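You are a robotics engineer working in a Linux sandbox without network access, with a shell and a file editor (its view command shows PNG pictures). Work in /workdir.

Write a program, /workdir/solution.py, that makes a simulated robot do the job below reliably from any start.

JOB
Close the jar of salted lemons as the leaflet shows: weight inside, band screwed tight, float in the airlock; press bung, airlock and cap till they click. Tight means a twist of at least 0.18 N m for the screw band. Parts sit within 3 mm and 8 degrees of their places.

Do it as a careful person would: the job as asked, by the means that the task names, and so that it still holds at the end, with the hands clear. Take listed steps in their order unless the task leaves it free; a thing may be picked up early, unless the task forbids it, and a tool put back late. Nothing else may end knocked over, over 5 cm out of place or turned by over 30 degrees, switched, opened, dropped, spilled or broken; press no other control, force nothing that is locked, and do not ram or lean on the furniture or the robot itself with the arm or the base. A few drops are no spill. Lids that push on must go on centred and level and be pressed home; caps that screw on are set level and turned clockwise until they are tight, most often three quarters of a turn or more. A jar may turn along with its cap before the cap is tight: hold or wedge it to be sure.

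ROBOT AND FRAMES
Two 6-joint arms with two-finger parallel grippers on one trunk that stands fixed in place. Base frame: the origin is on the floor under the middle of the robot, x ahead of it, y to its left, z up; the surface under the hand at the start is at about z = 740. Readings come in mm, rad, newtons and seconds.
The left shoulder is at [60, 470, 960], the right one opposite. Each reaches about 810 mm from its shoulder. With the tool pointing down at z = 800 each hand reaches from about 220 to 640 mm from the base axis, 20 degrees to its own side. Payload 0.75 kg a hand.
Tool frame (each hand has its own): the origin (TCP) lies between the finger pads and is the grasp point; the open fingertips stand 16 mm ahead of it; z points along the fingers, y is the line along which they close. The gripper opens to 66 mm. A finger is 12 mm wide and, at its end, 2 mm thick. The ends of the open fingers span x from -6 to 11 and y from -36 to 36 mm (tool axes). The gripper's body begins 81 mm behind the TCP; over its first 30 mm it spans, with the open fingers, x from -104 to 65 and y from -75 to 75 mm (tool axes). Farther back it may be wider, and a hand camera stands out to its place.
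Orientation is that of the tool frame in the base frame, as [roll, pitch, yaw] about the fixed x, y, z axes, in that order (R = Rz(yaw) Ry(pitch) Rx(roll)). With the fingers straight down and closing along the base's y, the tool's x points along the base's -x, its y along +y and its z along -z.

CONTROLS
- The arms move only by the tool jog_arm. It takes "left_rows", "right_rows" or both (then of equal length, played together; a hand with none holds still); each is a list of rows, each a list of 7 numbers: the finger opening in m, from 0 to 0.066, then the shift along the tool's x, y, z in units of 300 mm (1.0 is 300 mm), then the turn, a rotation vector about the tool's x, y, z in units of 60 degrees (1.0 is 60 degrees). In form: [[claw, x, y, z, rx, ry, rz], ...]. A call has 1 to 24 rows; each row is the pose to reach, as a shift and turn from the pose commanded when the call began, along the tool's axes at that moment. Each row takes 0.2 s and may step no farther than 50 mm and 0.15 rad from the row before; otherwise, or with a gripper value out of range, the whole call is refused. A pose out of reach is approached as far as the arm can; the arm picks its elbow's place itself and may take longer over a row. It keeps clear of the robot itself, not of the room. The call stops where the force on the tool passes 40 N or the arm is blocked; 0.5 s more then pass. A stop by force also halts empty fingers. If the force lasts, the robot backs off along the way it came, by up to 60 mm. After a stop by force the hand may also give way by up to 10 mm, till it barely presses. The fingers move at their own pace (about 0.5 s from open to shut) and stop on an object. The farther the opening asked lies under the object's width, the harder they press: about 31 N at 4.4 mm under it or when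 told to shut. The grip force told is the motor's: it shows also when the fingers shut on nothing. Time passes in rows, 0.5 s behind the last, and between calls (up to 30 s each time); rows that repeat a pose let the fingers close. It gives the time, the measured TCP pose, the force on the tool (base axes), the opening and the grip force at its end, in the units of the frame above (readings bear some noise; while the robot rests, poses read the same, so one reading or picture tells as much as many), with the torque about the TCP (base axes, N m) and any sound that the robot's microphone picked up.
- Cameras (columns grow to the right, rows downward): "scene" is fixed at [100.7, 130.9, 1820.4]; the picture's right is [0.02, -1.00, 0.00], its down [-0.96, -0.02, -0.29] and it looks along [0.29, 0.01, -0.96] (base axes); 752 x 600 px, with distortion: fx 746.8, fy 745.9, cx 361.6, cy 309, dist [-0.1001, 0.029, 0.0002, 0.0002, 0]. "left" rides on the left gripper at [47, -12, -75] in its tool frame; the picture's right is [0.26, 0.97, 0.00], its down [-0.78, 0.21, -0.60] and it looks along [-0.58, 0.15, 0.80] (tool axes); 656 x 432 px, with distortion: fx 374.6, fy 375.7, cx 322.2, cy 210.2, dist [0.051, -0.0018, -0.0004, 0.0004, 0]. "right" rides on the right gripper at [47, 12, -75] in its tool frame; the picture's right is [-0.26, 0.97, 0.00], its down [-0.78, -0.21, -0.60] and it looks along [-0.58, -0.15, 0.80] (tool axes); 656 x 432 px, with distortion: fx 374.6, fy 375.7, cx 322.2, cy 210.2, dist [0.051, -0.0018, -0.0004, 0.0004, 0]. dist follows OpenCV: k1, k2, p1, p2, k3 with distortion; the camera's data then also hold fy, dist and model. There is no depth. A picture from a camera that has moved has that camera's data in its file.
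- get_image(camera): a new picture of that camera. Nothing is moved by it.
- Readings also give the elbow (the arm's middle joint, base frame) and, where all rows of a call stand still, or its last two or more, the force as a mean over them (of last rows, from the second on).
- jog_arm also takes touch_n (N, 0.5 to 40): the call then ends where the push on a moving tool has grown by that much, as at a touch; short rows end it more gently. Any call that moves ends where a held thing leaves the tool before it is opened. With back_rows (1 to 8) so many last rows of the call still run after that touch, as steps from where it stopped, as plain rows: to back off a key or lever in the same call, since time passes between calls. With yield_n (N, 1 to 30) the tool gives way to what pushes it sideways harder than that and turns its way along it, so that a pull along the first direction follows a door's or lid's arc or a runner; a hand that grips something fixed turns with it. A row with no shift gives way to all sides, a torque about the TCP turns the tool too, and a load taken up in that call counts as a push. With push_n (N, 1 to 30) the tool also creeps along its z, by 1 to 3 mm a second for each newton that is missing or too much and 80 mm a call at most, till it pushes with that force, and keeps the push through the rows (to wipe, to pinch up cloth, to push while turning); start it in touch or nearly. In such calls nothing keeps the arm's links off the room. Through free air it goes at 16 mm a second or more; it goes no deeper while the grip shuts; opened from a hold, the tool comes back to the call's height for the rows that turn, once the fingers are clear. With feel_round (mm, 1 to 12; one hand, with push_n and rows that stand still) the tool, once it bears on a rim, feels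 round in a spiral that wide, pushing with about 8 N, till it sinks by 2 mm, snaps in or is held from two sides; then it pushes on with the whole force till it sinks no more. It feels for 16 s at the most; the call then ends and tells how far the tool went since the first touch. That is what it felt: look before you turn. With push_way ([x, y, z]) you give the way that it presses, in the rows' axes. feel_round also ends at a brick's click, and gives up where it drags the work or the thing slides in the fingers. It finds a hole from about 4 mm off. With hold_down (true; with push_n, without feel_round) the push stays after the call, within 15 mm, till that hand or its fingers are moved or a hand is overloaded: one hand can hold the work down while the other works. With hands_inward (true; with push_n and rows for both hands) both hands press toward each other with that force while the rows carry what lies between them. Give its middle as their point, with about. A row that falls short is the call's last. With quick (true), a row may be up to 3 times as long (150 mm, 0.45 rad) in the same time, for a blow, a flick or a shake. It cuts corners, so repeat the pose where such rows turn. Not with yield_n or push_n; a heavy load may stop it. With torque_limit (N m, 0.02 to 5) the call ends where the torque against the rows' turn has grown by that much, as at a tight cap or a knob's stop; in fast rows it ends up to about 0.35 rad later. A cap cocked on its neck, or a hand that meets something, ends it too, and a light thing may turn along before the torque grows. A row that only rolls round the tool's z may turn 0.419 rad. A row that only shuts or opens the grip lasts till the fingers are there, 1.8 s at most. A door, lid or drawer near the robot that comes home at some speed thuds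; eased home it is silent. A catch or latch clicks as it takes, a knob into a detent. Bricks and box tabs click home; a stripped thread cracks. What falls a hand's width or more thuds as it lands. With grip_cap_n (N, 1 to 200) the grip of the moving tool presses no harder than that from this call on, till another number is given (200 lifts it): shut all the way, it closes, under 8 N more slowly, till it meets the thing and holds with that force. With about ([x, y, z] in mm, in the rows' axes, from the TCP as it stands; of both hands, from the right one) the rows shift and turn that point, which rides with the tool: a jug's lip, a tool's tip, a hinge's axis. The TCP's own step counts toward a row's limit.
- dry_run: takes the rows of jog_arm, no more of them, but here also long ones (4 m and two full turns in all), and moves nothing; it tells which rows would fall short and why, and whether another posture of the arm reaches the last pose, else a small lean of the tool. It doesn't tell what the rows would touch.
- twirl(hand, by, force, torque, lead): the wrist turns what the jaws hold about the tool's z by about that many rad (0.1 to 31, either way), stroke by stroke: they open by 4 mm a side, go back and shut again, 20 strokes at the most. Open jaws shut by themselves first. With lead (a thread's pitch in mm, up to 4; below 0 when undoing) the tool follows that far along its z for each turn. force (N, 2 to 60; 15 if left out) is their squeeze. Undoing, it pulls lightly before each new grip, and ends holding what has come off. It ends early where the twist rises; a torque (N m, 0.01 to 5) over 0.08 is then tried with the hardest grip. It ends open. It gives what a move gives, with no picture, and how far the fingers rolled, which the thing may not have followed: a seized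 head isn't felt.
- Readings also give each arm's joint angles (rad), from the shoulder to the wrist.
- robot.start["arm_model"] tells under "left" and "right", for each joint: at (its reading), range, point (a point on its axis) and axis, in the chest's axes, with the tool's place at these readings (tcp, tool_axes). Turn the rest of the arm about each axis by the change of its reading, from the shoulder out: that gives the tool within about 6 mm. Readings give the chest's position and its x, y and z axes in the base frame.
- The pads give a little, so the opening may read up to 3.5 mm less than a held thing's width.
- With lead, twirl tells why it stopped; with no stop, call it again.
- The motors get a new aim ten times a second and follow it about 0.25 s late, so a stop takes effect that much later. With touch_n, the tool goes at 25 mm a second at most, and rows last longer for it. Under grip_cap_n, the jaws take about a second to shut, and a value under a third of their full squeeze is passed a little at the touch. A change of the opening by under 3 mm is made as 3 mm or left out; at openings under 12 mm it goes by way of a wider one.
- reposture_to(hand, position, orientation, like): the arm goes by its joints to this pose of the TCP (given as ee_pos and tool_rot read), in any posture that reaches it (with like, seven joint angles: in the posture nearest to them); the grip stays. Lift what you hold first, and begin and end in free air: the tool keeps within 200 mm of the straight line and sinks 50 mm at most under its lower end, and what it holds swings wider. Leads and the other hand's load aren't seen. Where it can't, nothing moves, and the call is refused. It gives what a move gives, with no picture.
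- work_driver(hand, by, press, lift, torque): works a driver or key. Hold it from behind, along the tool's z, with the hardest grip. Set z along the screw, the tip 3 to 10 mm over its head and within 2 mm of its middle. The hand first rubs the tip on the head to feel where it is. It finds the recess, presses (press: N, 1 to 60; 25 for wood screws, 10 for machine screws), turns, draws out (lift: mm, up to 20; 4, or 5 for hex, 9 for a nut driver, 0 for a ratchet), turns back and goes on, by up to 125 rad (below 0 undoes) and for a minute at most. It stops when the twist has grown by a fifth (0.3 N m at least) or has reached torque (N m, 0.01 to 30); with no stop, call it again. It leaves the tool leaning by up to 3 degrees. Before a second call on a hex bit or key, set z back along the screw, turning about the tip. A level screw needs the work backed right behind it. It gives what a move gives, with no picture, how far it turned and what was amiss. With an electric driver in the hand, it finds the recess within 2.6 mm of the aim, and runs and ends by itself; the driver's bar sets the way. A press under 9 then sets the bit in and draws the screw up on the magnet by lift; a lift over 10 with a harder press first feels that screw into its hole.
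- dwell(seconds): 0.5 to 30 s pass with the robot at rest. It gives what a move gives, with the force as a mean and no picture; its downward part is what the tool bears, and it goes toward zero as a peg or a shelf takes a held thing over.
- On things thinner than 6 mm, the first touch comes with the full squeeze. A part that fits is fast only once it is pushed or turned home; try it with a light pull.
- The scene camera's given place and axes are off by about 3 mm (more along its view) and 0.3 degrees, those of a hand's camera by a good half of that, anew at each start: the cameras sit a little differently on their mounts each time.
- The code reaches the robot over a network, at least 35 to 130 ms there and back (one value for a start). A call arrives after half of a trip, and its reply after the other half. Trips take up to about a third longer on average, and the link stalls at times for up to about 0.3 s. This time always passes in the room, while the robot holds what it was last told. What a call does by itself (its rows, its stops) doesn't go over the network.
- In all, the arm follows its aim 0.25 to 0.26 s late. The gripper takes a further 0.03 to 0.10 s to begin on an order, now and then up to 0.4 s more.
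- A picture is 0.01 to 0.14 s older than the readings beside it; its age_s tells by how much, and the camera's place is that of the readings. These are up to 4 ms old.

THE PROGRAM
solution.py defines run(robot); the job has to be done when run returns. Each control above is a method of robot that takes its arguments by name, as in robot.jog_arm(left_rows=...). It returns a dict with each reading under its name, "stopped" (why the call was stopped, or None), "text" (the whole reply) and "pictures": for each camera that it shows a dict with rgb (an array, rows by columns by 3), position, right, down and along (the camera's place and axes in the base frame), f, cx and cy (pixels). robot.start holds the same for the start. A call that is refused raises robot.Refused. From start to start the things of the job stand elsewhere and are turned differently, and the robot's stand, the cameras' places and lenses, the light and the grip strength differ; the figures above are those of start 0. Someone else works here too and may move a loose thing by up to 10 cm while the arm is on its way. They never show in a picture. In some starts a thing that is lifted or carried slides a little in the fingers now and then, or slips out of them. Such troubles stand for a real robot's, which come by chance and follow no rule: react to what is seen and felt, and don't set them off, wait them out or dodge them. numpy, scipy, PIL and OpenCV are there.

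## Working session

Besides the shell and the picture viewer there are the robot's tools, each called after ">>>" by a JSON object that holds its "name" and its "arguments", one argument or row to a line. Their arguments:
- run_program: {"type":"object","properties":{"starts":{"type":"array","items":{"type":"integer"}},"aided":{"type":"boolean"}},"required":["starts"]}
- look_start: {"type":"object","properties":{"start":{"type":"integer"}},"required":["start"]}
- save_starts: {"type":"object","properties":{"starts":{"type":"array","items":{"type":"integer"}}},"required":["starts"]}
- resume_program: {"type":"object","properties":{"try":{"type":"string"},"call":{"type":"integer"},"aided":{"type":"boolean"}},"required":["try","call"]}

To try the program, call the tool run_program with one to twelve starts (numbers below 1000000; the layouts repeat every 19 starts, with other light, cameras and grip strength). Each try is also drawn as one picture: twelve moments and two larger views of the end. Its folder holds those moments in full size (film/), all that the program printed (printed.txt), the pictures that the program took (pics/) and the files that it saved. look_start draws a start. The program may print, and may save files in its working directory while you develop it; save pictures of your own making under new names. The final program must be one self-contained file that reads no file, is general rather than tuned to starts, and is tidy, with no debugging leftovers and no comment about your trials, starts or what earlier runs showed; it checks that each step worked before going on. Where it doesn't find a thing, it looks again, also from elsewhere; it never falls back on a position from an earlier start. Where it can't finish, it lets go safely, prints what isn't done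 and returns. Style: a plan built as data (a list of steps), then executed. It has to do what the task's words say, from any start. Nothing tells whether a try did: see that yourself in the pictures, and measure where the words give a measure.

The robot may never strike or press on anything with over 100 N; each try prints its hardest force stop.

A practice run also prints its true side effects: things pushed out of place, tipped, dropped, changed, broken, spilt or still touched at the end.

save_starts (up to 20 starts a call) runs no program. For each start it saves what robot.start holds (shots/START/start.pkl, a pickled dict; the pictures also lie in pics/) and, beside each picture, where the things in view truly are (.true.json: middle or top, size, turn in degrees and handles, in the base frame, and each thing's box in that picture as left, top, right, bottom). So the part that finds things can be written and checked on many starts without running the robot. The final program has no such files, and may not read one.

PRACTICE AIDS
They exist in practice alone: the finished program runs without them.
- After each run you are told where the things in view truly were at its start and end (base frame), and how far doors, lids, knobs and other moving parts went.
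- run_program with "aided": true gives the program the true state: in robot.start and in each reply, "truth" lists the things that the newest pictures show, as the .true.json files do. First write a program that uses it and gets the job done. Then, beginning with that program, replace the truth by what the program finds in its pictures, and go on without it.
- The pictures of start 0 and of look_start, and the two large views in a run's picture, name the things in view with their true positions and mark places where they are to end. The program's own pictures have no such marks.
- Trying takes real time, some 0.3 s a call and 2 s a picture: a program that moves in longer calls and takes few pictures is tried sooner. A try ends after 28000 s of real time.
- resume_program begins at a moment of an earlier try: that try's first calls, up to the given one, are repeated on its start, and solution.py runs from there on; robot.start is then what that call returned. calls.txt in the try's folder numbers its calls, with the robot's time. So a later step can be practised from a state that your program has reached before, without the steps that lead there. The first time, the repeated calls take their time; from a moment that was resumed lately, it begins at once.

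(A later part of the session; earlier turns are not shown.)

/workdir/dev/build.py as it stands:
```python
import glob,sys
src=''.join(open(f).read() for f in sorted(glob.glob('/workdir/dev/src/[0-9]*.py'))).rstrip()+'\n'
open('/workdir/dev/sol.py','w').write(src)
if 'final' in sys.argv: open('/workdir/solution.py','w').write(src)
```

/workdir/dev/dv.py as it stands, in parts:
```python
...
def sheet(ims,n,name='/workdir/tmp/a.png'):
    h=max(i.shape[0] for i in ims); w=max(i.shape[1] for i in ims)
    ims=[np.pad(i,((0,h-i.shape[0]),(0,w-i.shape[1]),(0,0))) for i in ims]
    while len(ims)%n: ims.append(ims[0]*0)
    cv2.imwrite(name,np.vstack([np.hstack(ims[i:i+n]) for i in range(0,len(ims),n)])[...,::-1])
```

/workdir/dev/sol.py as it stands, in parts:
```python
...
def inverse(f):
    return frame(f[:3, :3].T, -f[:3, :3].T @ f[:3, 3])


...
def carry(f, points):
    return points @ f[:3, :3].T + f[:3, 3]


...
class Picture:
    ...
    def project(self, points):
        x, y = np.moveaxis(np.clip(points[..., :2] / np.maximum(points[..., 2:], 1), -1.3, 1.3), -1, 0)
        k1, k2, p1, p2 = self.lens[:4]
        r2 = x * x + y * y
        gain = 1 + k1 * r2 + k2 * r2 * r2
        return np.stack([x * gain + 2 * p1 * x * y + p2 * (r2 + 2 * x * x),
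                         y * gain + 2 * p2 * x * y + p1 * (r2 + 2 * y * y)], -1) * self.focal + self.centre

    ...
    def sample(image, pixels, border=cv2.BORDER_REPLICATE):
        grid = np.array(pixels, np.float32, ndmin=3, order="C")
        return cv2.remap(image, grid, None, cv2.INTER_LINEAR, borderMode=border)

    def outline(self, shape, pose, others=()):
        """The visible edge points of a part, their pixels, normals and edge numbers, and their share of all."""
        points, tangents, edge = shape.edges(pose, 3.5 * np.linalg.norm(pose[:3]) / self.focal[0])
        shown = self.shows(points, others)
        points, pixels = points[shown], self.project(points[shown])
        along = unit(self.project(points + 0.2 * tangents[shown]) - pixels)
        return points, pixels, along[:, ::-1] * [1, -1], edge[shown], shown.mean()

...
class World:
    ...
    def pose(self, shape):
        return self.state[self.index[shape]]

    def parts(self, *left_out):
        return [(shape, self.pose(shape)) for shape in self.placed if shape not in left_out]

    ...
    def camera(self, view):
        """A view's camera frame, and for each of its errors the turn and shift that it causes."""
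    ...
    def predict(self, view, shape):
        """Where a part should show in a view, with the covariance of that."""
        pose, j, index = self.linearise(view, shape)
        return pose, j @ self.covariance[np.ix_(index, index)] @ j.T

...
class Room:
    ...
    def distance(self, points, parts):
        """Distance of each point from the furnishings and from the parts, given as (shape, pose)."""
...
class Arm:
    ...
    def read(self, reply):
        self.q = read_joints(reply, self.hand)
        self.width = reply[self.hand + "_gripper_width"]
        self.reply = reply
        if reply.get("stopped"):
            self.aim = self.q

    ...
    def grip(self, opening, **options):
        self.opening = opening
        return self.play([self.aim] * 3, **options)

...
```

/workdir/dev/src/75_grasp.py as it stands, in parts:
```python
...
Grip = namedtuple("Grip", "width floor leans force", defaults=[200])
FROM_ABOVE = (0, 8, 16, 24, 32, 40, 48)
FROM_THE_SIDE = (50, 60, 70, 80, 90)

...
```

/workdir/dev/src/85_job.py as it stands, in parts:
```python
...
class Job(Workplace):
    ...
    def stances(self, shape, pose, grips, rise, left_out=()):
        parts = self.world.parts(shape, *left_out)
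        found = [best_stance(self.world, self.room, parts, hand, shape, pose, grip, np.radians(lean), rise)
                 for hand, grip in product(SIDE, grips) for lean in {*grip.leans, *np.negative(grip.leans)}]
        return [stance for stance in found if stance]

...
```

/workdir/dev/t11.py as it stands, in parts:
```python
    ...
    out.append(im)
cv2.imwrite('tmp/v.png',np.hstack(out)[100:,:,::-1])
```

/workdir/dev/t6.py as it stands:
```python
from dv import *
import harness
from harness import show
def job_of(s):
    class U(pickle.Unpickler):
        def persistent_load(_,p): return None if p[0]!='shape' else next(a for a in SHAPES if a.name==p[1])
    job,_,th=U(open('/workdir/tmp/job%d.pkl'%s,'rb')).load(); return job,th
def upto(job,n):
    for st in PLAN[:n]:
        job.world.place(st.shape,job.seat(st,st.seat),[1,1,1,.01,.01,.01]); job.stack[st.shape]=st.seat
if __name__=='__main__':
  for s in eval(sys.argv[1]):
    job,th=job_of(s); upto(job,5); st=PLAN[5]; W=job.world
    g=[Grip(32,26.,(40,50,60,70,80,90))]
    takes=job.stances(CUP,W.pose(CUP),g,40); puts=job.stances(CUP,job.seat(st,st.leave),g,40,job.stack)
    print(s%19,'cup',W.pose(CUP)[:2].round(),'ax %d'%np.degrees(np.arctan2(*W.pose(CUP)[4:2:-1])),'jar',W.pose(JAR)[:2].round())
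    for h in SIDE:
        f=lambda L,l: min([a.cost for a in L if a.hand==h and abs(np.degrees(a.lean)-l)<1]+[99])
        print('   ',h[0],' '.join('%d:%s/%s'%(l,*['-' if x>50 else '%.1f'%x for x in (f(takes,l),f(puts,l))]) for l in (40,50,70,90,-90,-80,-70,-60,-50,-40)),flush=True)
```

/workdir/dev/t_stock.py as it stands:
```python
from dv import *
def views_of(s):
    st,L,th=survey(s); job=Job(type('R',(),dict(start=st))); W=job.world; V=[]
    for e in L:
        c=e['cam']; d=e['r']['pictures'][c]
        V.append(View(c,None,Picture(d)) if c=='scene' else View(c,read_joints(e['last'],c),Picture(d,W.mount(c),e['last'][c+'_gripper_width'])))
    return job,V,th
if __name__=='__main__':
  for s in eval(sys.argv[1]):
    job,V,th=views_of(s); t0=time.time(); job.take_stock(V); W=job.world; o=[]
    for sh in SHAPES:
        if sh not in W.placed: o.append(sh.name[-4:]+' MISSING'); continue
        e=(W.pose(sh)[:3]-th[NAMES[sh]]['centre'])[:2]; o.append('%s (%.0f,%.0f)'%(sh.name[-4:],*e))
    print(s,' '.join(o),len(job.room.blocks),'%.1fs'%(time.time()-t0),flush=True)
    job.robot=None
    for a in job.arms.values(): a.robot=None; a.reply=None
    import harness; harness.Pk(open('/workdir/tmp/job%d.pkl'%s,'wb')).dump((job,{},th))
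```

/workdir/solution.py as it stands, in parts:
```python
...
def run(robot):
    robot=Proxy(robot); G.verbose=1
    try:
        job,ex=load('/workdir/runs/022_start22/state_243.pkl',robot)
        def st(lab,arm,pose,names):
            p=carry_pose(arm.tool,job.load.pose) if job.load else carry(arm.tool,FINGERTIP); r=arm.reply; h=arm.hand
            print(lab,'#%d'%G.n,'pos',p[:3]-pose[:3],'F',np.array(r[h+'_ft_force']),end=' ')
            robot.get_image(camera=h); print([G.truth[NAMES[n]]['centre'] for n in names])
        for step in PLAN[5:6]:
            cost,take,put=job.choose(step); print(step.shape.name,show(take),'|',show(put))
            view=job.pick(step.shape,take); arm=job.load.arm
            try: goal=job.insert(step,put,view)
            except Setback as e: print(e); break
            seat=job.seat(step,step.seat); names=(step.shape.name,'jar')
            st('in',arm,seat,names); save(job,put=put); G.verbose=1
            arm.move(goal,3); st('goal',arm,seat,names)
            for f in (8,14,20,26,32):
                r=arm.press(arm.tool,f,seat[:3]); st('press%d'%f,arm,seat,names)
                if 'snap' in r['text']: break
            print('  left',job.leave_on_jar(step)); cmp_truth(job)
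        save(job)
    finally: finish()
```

```bash
cd /workdir && cat > dev/t12.py <<'E'
from t6 import *
from t_stock import views_of
out=[]
for s in (20,26,34,35,31,28):
    _,V,_=views_of(s); job,th=job_of(s); W=job.world; c=W.pose(CUP)
    best=min(V[1:],key=lambda v: np.linalg.norm((W.camera(v)[0][:3,3]-c[:3])[:2])+1000*(v.picture.outline(CUP,W.predict(v,CUP)[0])[4]<.9))
    g=np.dstack(np.meshgrid(np.arange(110,-110,-.5)+c[1],np.arange(110,-110,-.5)+c[0]))[...,::-1]
    P=np.dstack([g,np.full(g.shape[:2],TABLE+20)]); pic=best.picture
    im=pic.sample(pic.rgb,pic.project(carry(inverse(W.camera(best)[0]),P)))
    d=job.room.distance(P,W.parts()); im[np.abs(d)<.3]=(255,0,255)
    cv2.putText(im,'layout %d'%(s%19),(2,16),0,.6,(255,255,0),2); out.append(im)
sheet(out,3,'tmp/v.png')
E
python dev/t12.py
```

```text
(no output)
```

View /workdir/tmp/v.png

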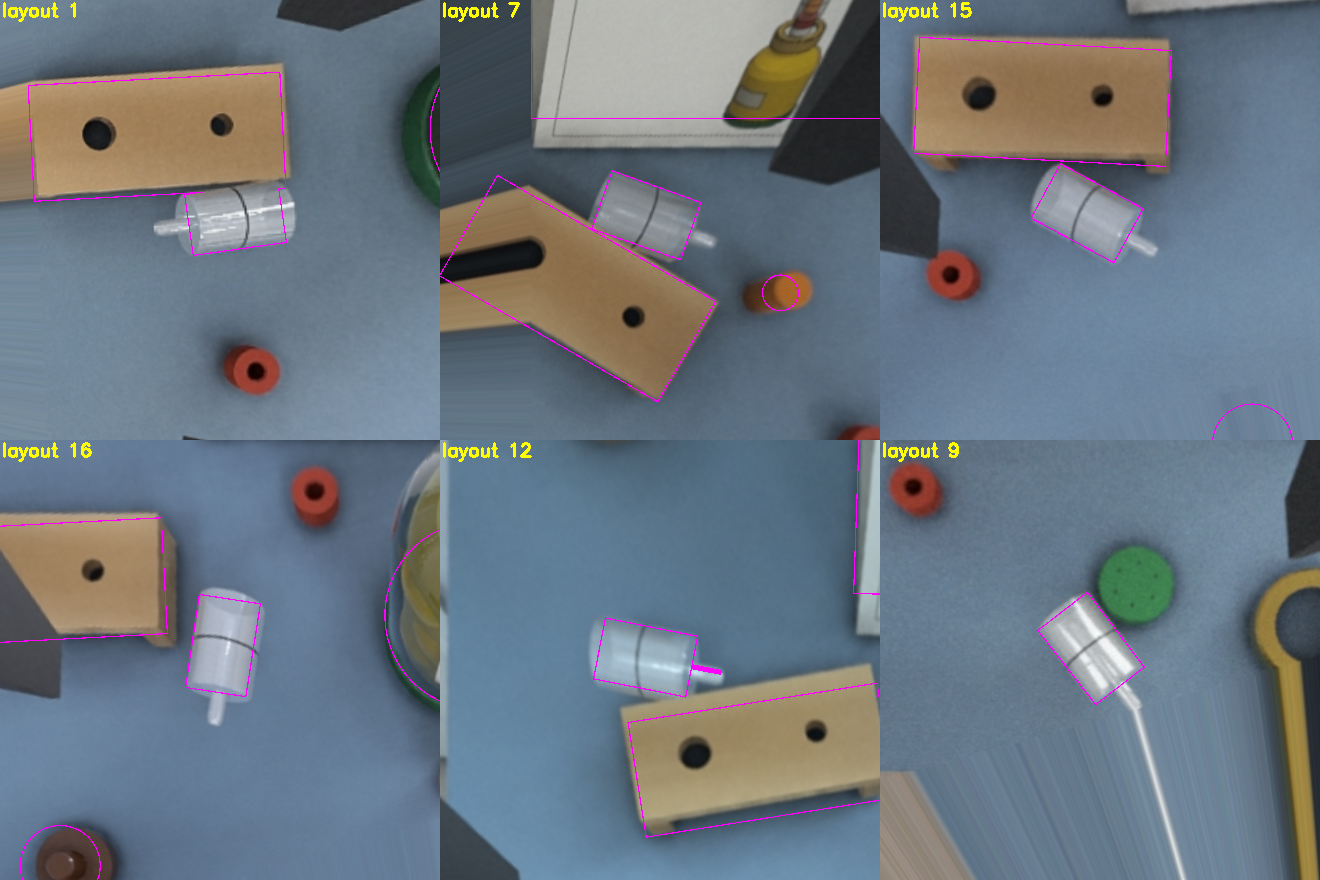

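```bash
cd /workdir && python - <<'E'
p='dev/src/85_job.py'; s=open(p).read()
s=s.replace("for lean in {*grip.leans, *np.negative(grip.leans)}]","for lean in grip.leans]")
open(p,'w').write(s)
p='dev/src/75_grasp.py'; s=open(p).read()
s=s.replace("FROM_ABOVE = (0, 8, 16, 24, 32, 40, 48)","FROM_ABOVE = tuple(range(-48, 49, 8))").replace("FROM_THE_SIDE = (50, 60, 70, 80, 90)","FROM_THE_SIDE = (-60, -70, -80, -90)")
open(p,'w').write(s)
E
python dev/build.py; sed -i 's/for f in (8,14,20,26,32)/for f in (6,10,14,18,22,26)/' solution.py
```

```text
(no output)
```

>>> {"name": "resume_program", "arguments": {
  "try": "022_start22",
  "call": 243,
  "aided": true
}}

```text
start 22: the program ran to its end; ended at 336 s after 36 calls; force stops 0; side effects: none; picture: runs/025_start22/film.png
truly, at the start (base frame, mm): lemon jar middle [368.0, 1.0, 807.0], turned 124.0 degrees; brown weight middle [421.0, 395.0, 751.0], turned 25.0 degrees; white jar lid middle [484.0, 59.0, 750.0], turned 43.0 degrees; orange float middle [344.0, 103.0, 756.0], turned -117.0 degrees; screw band middle [600.0, -219.0, 749.0], turned 96.0 degrees; red bung middle [351.0, 321.0, 750.0], turned -52.0 degrees; airlock cup middle [334.0, 207.0, 756.0], turned 1.0 degrees; green airlock cap middle [297.0, -128.0, 746.0], turned 76.0 degrees; airlock drainer middle [480.0, 280.0, 754.0], turned -90.0 degrees; leaflet middle [651.0, 68.0, 873.0], turned -91.0 degrees; salt mill middle [690.0, 370.0, 830.0], turned -90.0 degrees
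truly, at the end (base frame, mm): lemon jar middle [366.0, 3.0, 807.0], turned 123.0 degrees; brown weight middle [365.0, 4.0, 855.0], turned -15.0 degrees; white jar lid middle [366.0, 4.0, 879.0], turned 45.0 degrees; orange float middle [344.0, 103.0, 756.0], turned -117.0 degrees; screw band middle [366.0, 3.0, 872.0], turned -72.0 degrees; red bung middle [366.0, 4.0, 890.0], turned -60.0 degrees; airlock cup middle [366.0, 4.0, 915.0], turned -170.0 degrees; green airlock cap middle [297.0, -128.0, 746.0], turned 76.0 degrees; leaflet middle [651.0, 68.0, 873.0], turned -91.0 degrees; airlock drainer middle [480.0, 280.0, 754.0], turned -90.0 degrees; green pizza box lid flap middle [280.0, -695.0, 741.0], turned to 0.0 degrees (shut 90.0, open 0.0)
truly, parts that move: green pizza box lid flap turns from 90 (shut) to 0 (open) degrees: 0 at the start, 0 to 0 on the way, 0 at the end
airlock cup left c0.3 lean -60 head 190 q[ 0.7  0.8  1.5  0.2  1.4 -2.5] | left c0.2 lean -60 head 200 q[ 1.3  0.8  1.1 -1.   1.5 -1.2]
  #248 see airlock cup q0.38 sh0.79 d(tool) [-0.7  1.  -0.2] tilt [0.9 0.6 1.6] rng 122
  #252 grip width 30.4 force 32.5
  #254 see airlock cup q0.36 sh0.92 d(tool) [ 0.1 -0.3 -0.4] tilt [-0.1  0.7 -0.1] rng 102
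  #258 see bung q0.39 sh0.90 d(tool) [-4.5 -0.4  0.8] tilt [-0.4  0.  -0.7] rng 164
  #258 see band q0.50 sh0.75 d(tool) [ 3.2  1.3 -0.1] tilt [ 0.2 -0.1  0.4] rng 176
  #258 see airlock cup q0.35 sh0.92 d(tool) [ 0.2  0.1 -0.3] tilt [ 0.  -0.2  0. ] rng 101
  #261 see bung q0.19 sh0.89 d(tool) [-2.7 -1.5  0.1] tilt [0.4 1.6 0.8] rng 146
  #261 see band q0.45 sh0.72 d(tool) [0.3 0.3 0.5] tilt [ 0.1 -0.2  0.2] rng 160
  #261 see jar q0.67 sh0.20 d(tool) [ 0.5 -0.3  0.9] tilt [-0.6 -0.3 -1.1] rng 222
  #261 see airlock cup q0.34 sh0.92 d(tool) [ 0.1 -0.1  0.5] tilt [ 0. -0.  0.] rng 101
in #263 pos [0.1 0.7 9.7] F [-0.3  0.3  3.8] [[366.0, 5.0, 923.0], [366.0, 3.0, 807.0]]
  saved at call 264
goal #265 pos [-0.3  0.6  3.1] F [-1.1 -0.4  5.5] [[366.0, 5.0, 916.0], [366.0, 3.0, 807.0]]
press6 #267 pos [-0.   0.3  2.9] F [  2.8 -16.1   5.1] [[366.0, 4.0, 916.0], [366.0, 3.0, 807.0]]
press10 #269 pos [-0.1  0.3  2.9] F [0.6 1.7 9.1] [[366.0, 4.0, 916.0], [366.0, 3.0, 807.0]]
press14 #271 pos [-0.2  0.3  2.9] F [-1.9  5.7 12.9] [[366.0, 4.0, 916.0], [366.0, 3.0, 807.0]]
  #273 jog_arm  ['heard: snap']
press18 #273 pos [-0.   0.3  1.6] F [ 1.7 -5.6 17.7] [[366.0, 4.0, 915.0], [366.0, 3.0, 807.0]]
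  #279 see airlock cup q0.43 sh0.98 d(tool) [ 1.8  0.1 -0.9] tilt [0.2 0.6 0.3] rng 122
  #279 see bung q0.00 sh1.00 d(tool) [ 3.9 -0.1  2.3] tilt [-0.5 -0.5 -0.8] rng 146
  #279 see band q0.50 sh0.98 d(tool) [ 0.2 -0.  -0.2] tilt [ 0.2 -0.1  0.4] rng 162
  #279 see jar q0.61 sh0.33 d(tool) [-0.3  0.1  0.1] tilt [-0.3 -0.2 -0.5] rng 225
  left (np.float64(0.4305575039223589), array([ 0. , -0. ,  1.3,  0. , -0. ,  0. ]))
  est-truth jar[ 5.7  0.1 -0. ] cap[ 4.9 -1.3  0.5] loat[ 3.3 -0.4  0. ] ight[ 5.2 -0.6  0.5] lid[ 4.6 -1.3  0.4] band[ 4.4 -0.2 -0.7] bung[ 4.2 -0.7 -1.9]  cup[ 4.  -0.5 -0.3]
  saved at call 279
```

```bash
cd /workdir && python dev/t9.py 025 258ung 258and 261ung 261and 279ung 279cup; ls runs/025*/pics
```

```text
285_left.json
285_left.png
290_left.json
290_left.png
296_left.json
296_left.png
301_left.json
301_left.png
304_left.json
304_left.png
307_left.json
307_left.png
309_left.json
309_left.png
311_left.json
311_left.png
313_left.json
313_left.png
315_left.json
315_left.png
317_left.json
317_left.png
323_left.json
323_left.png
```

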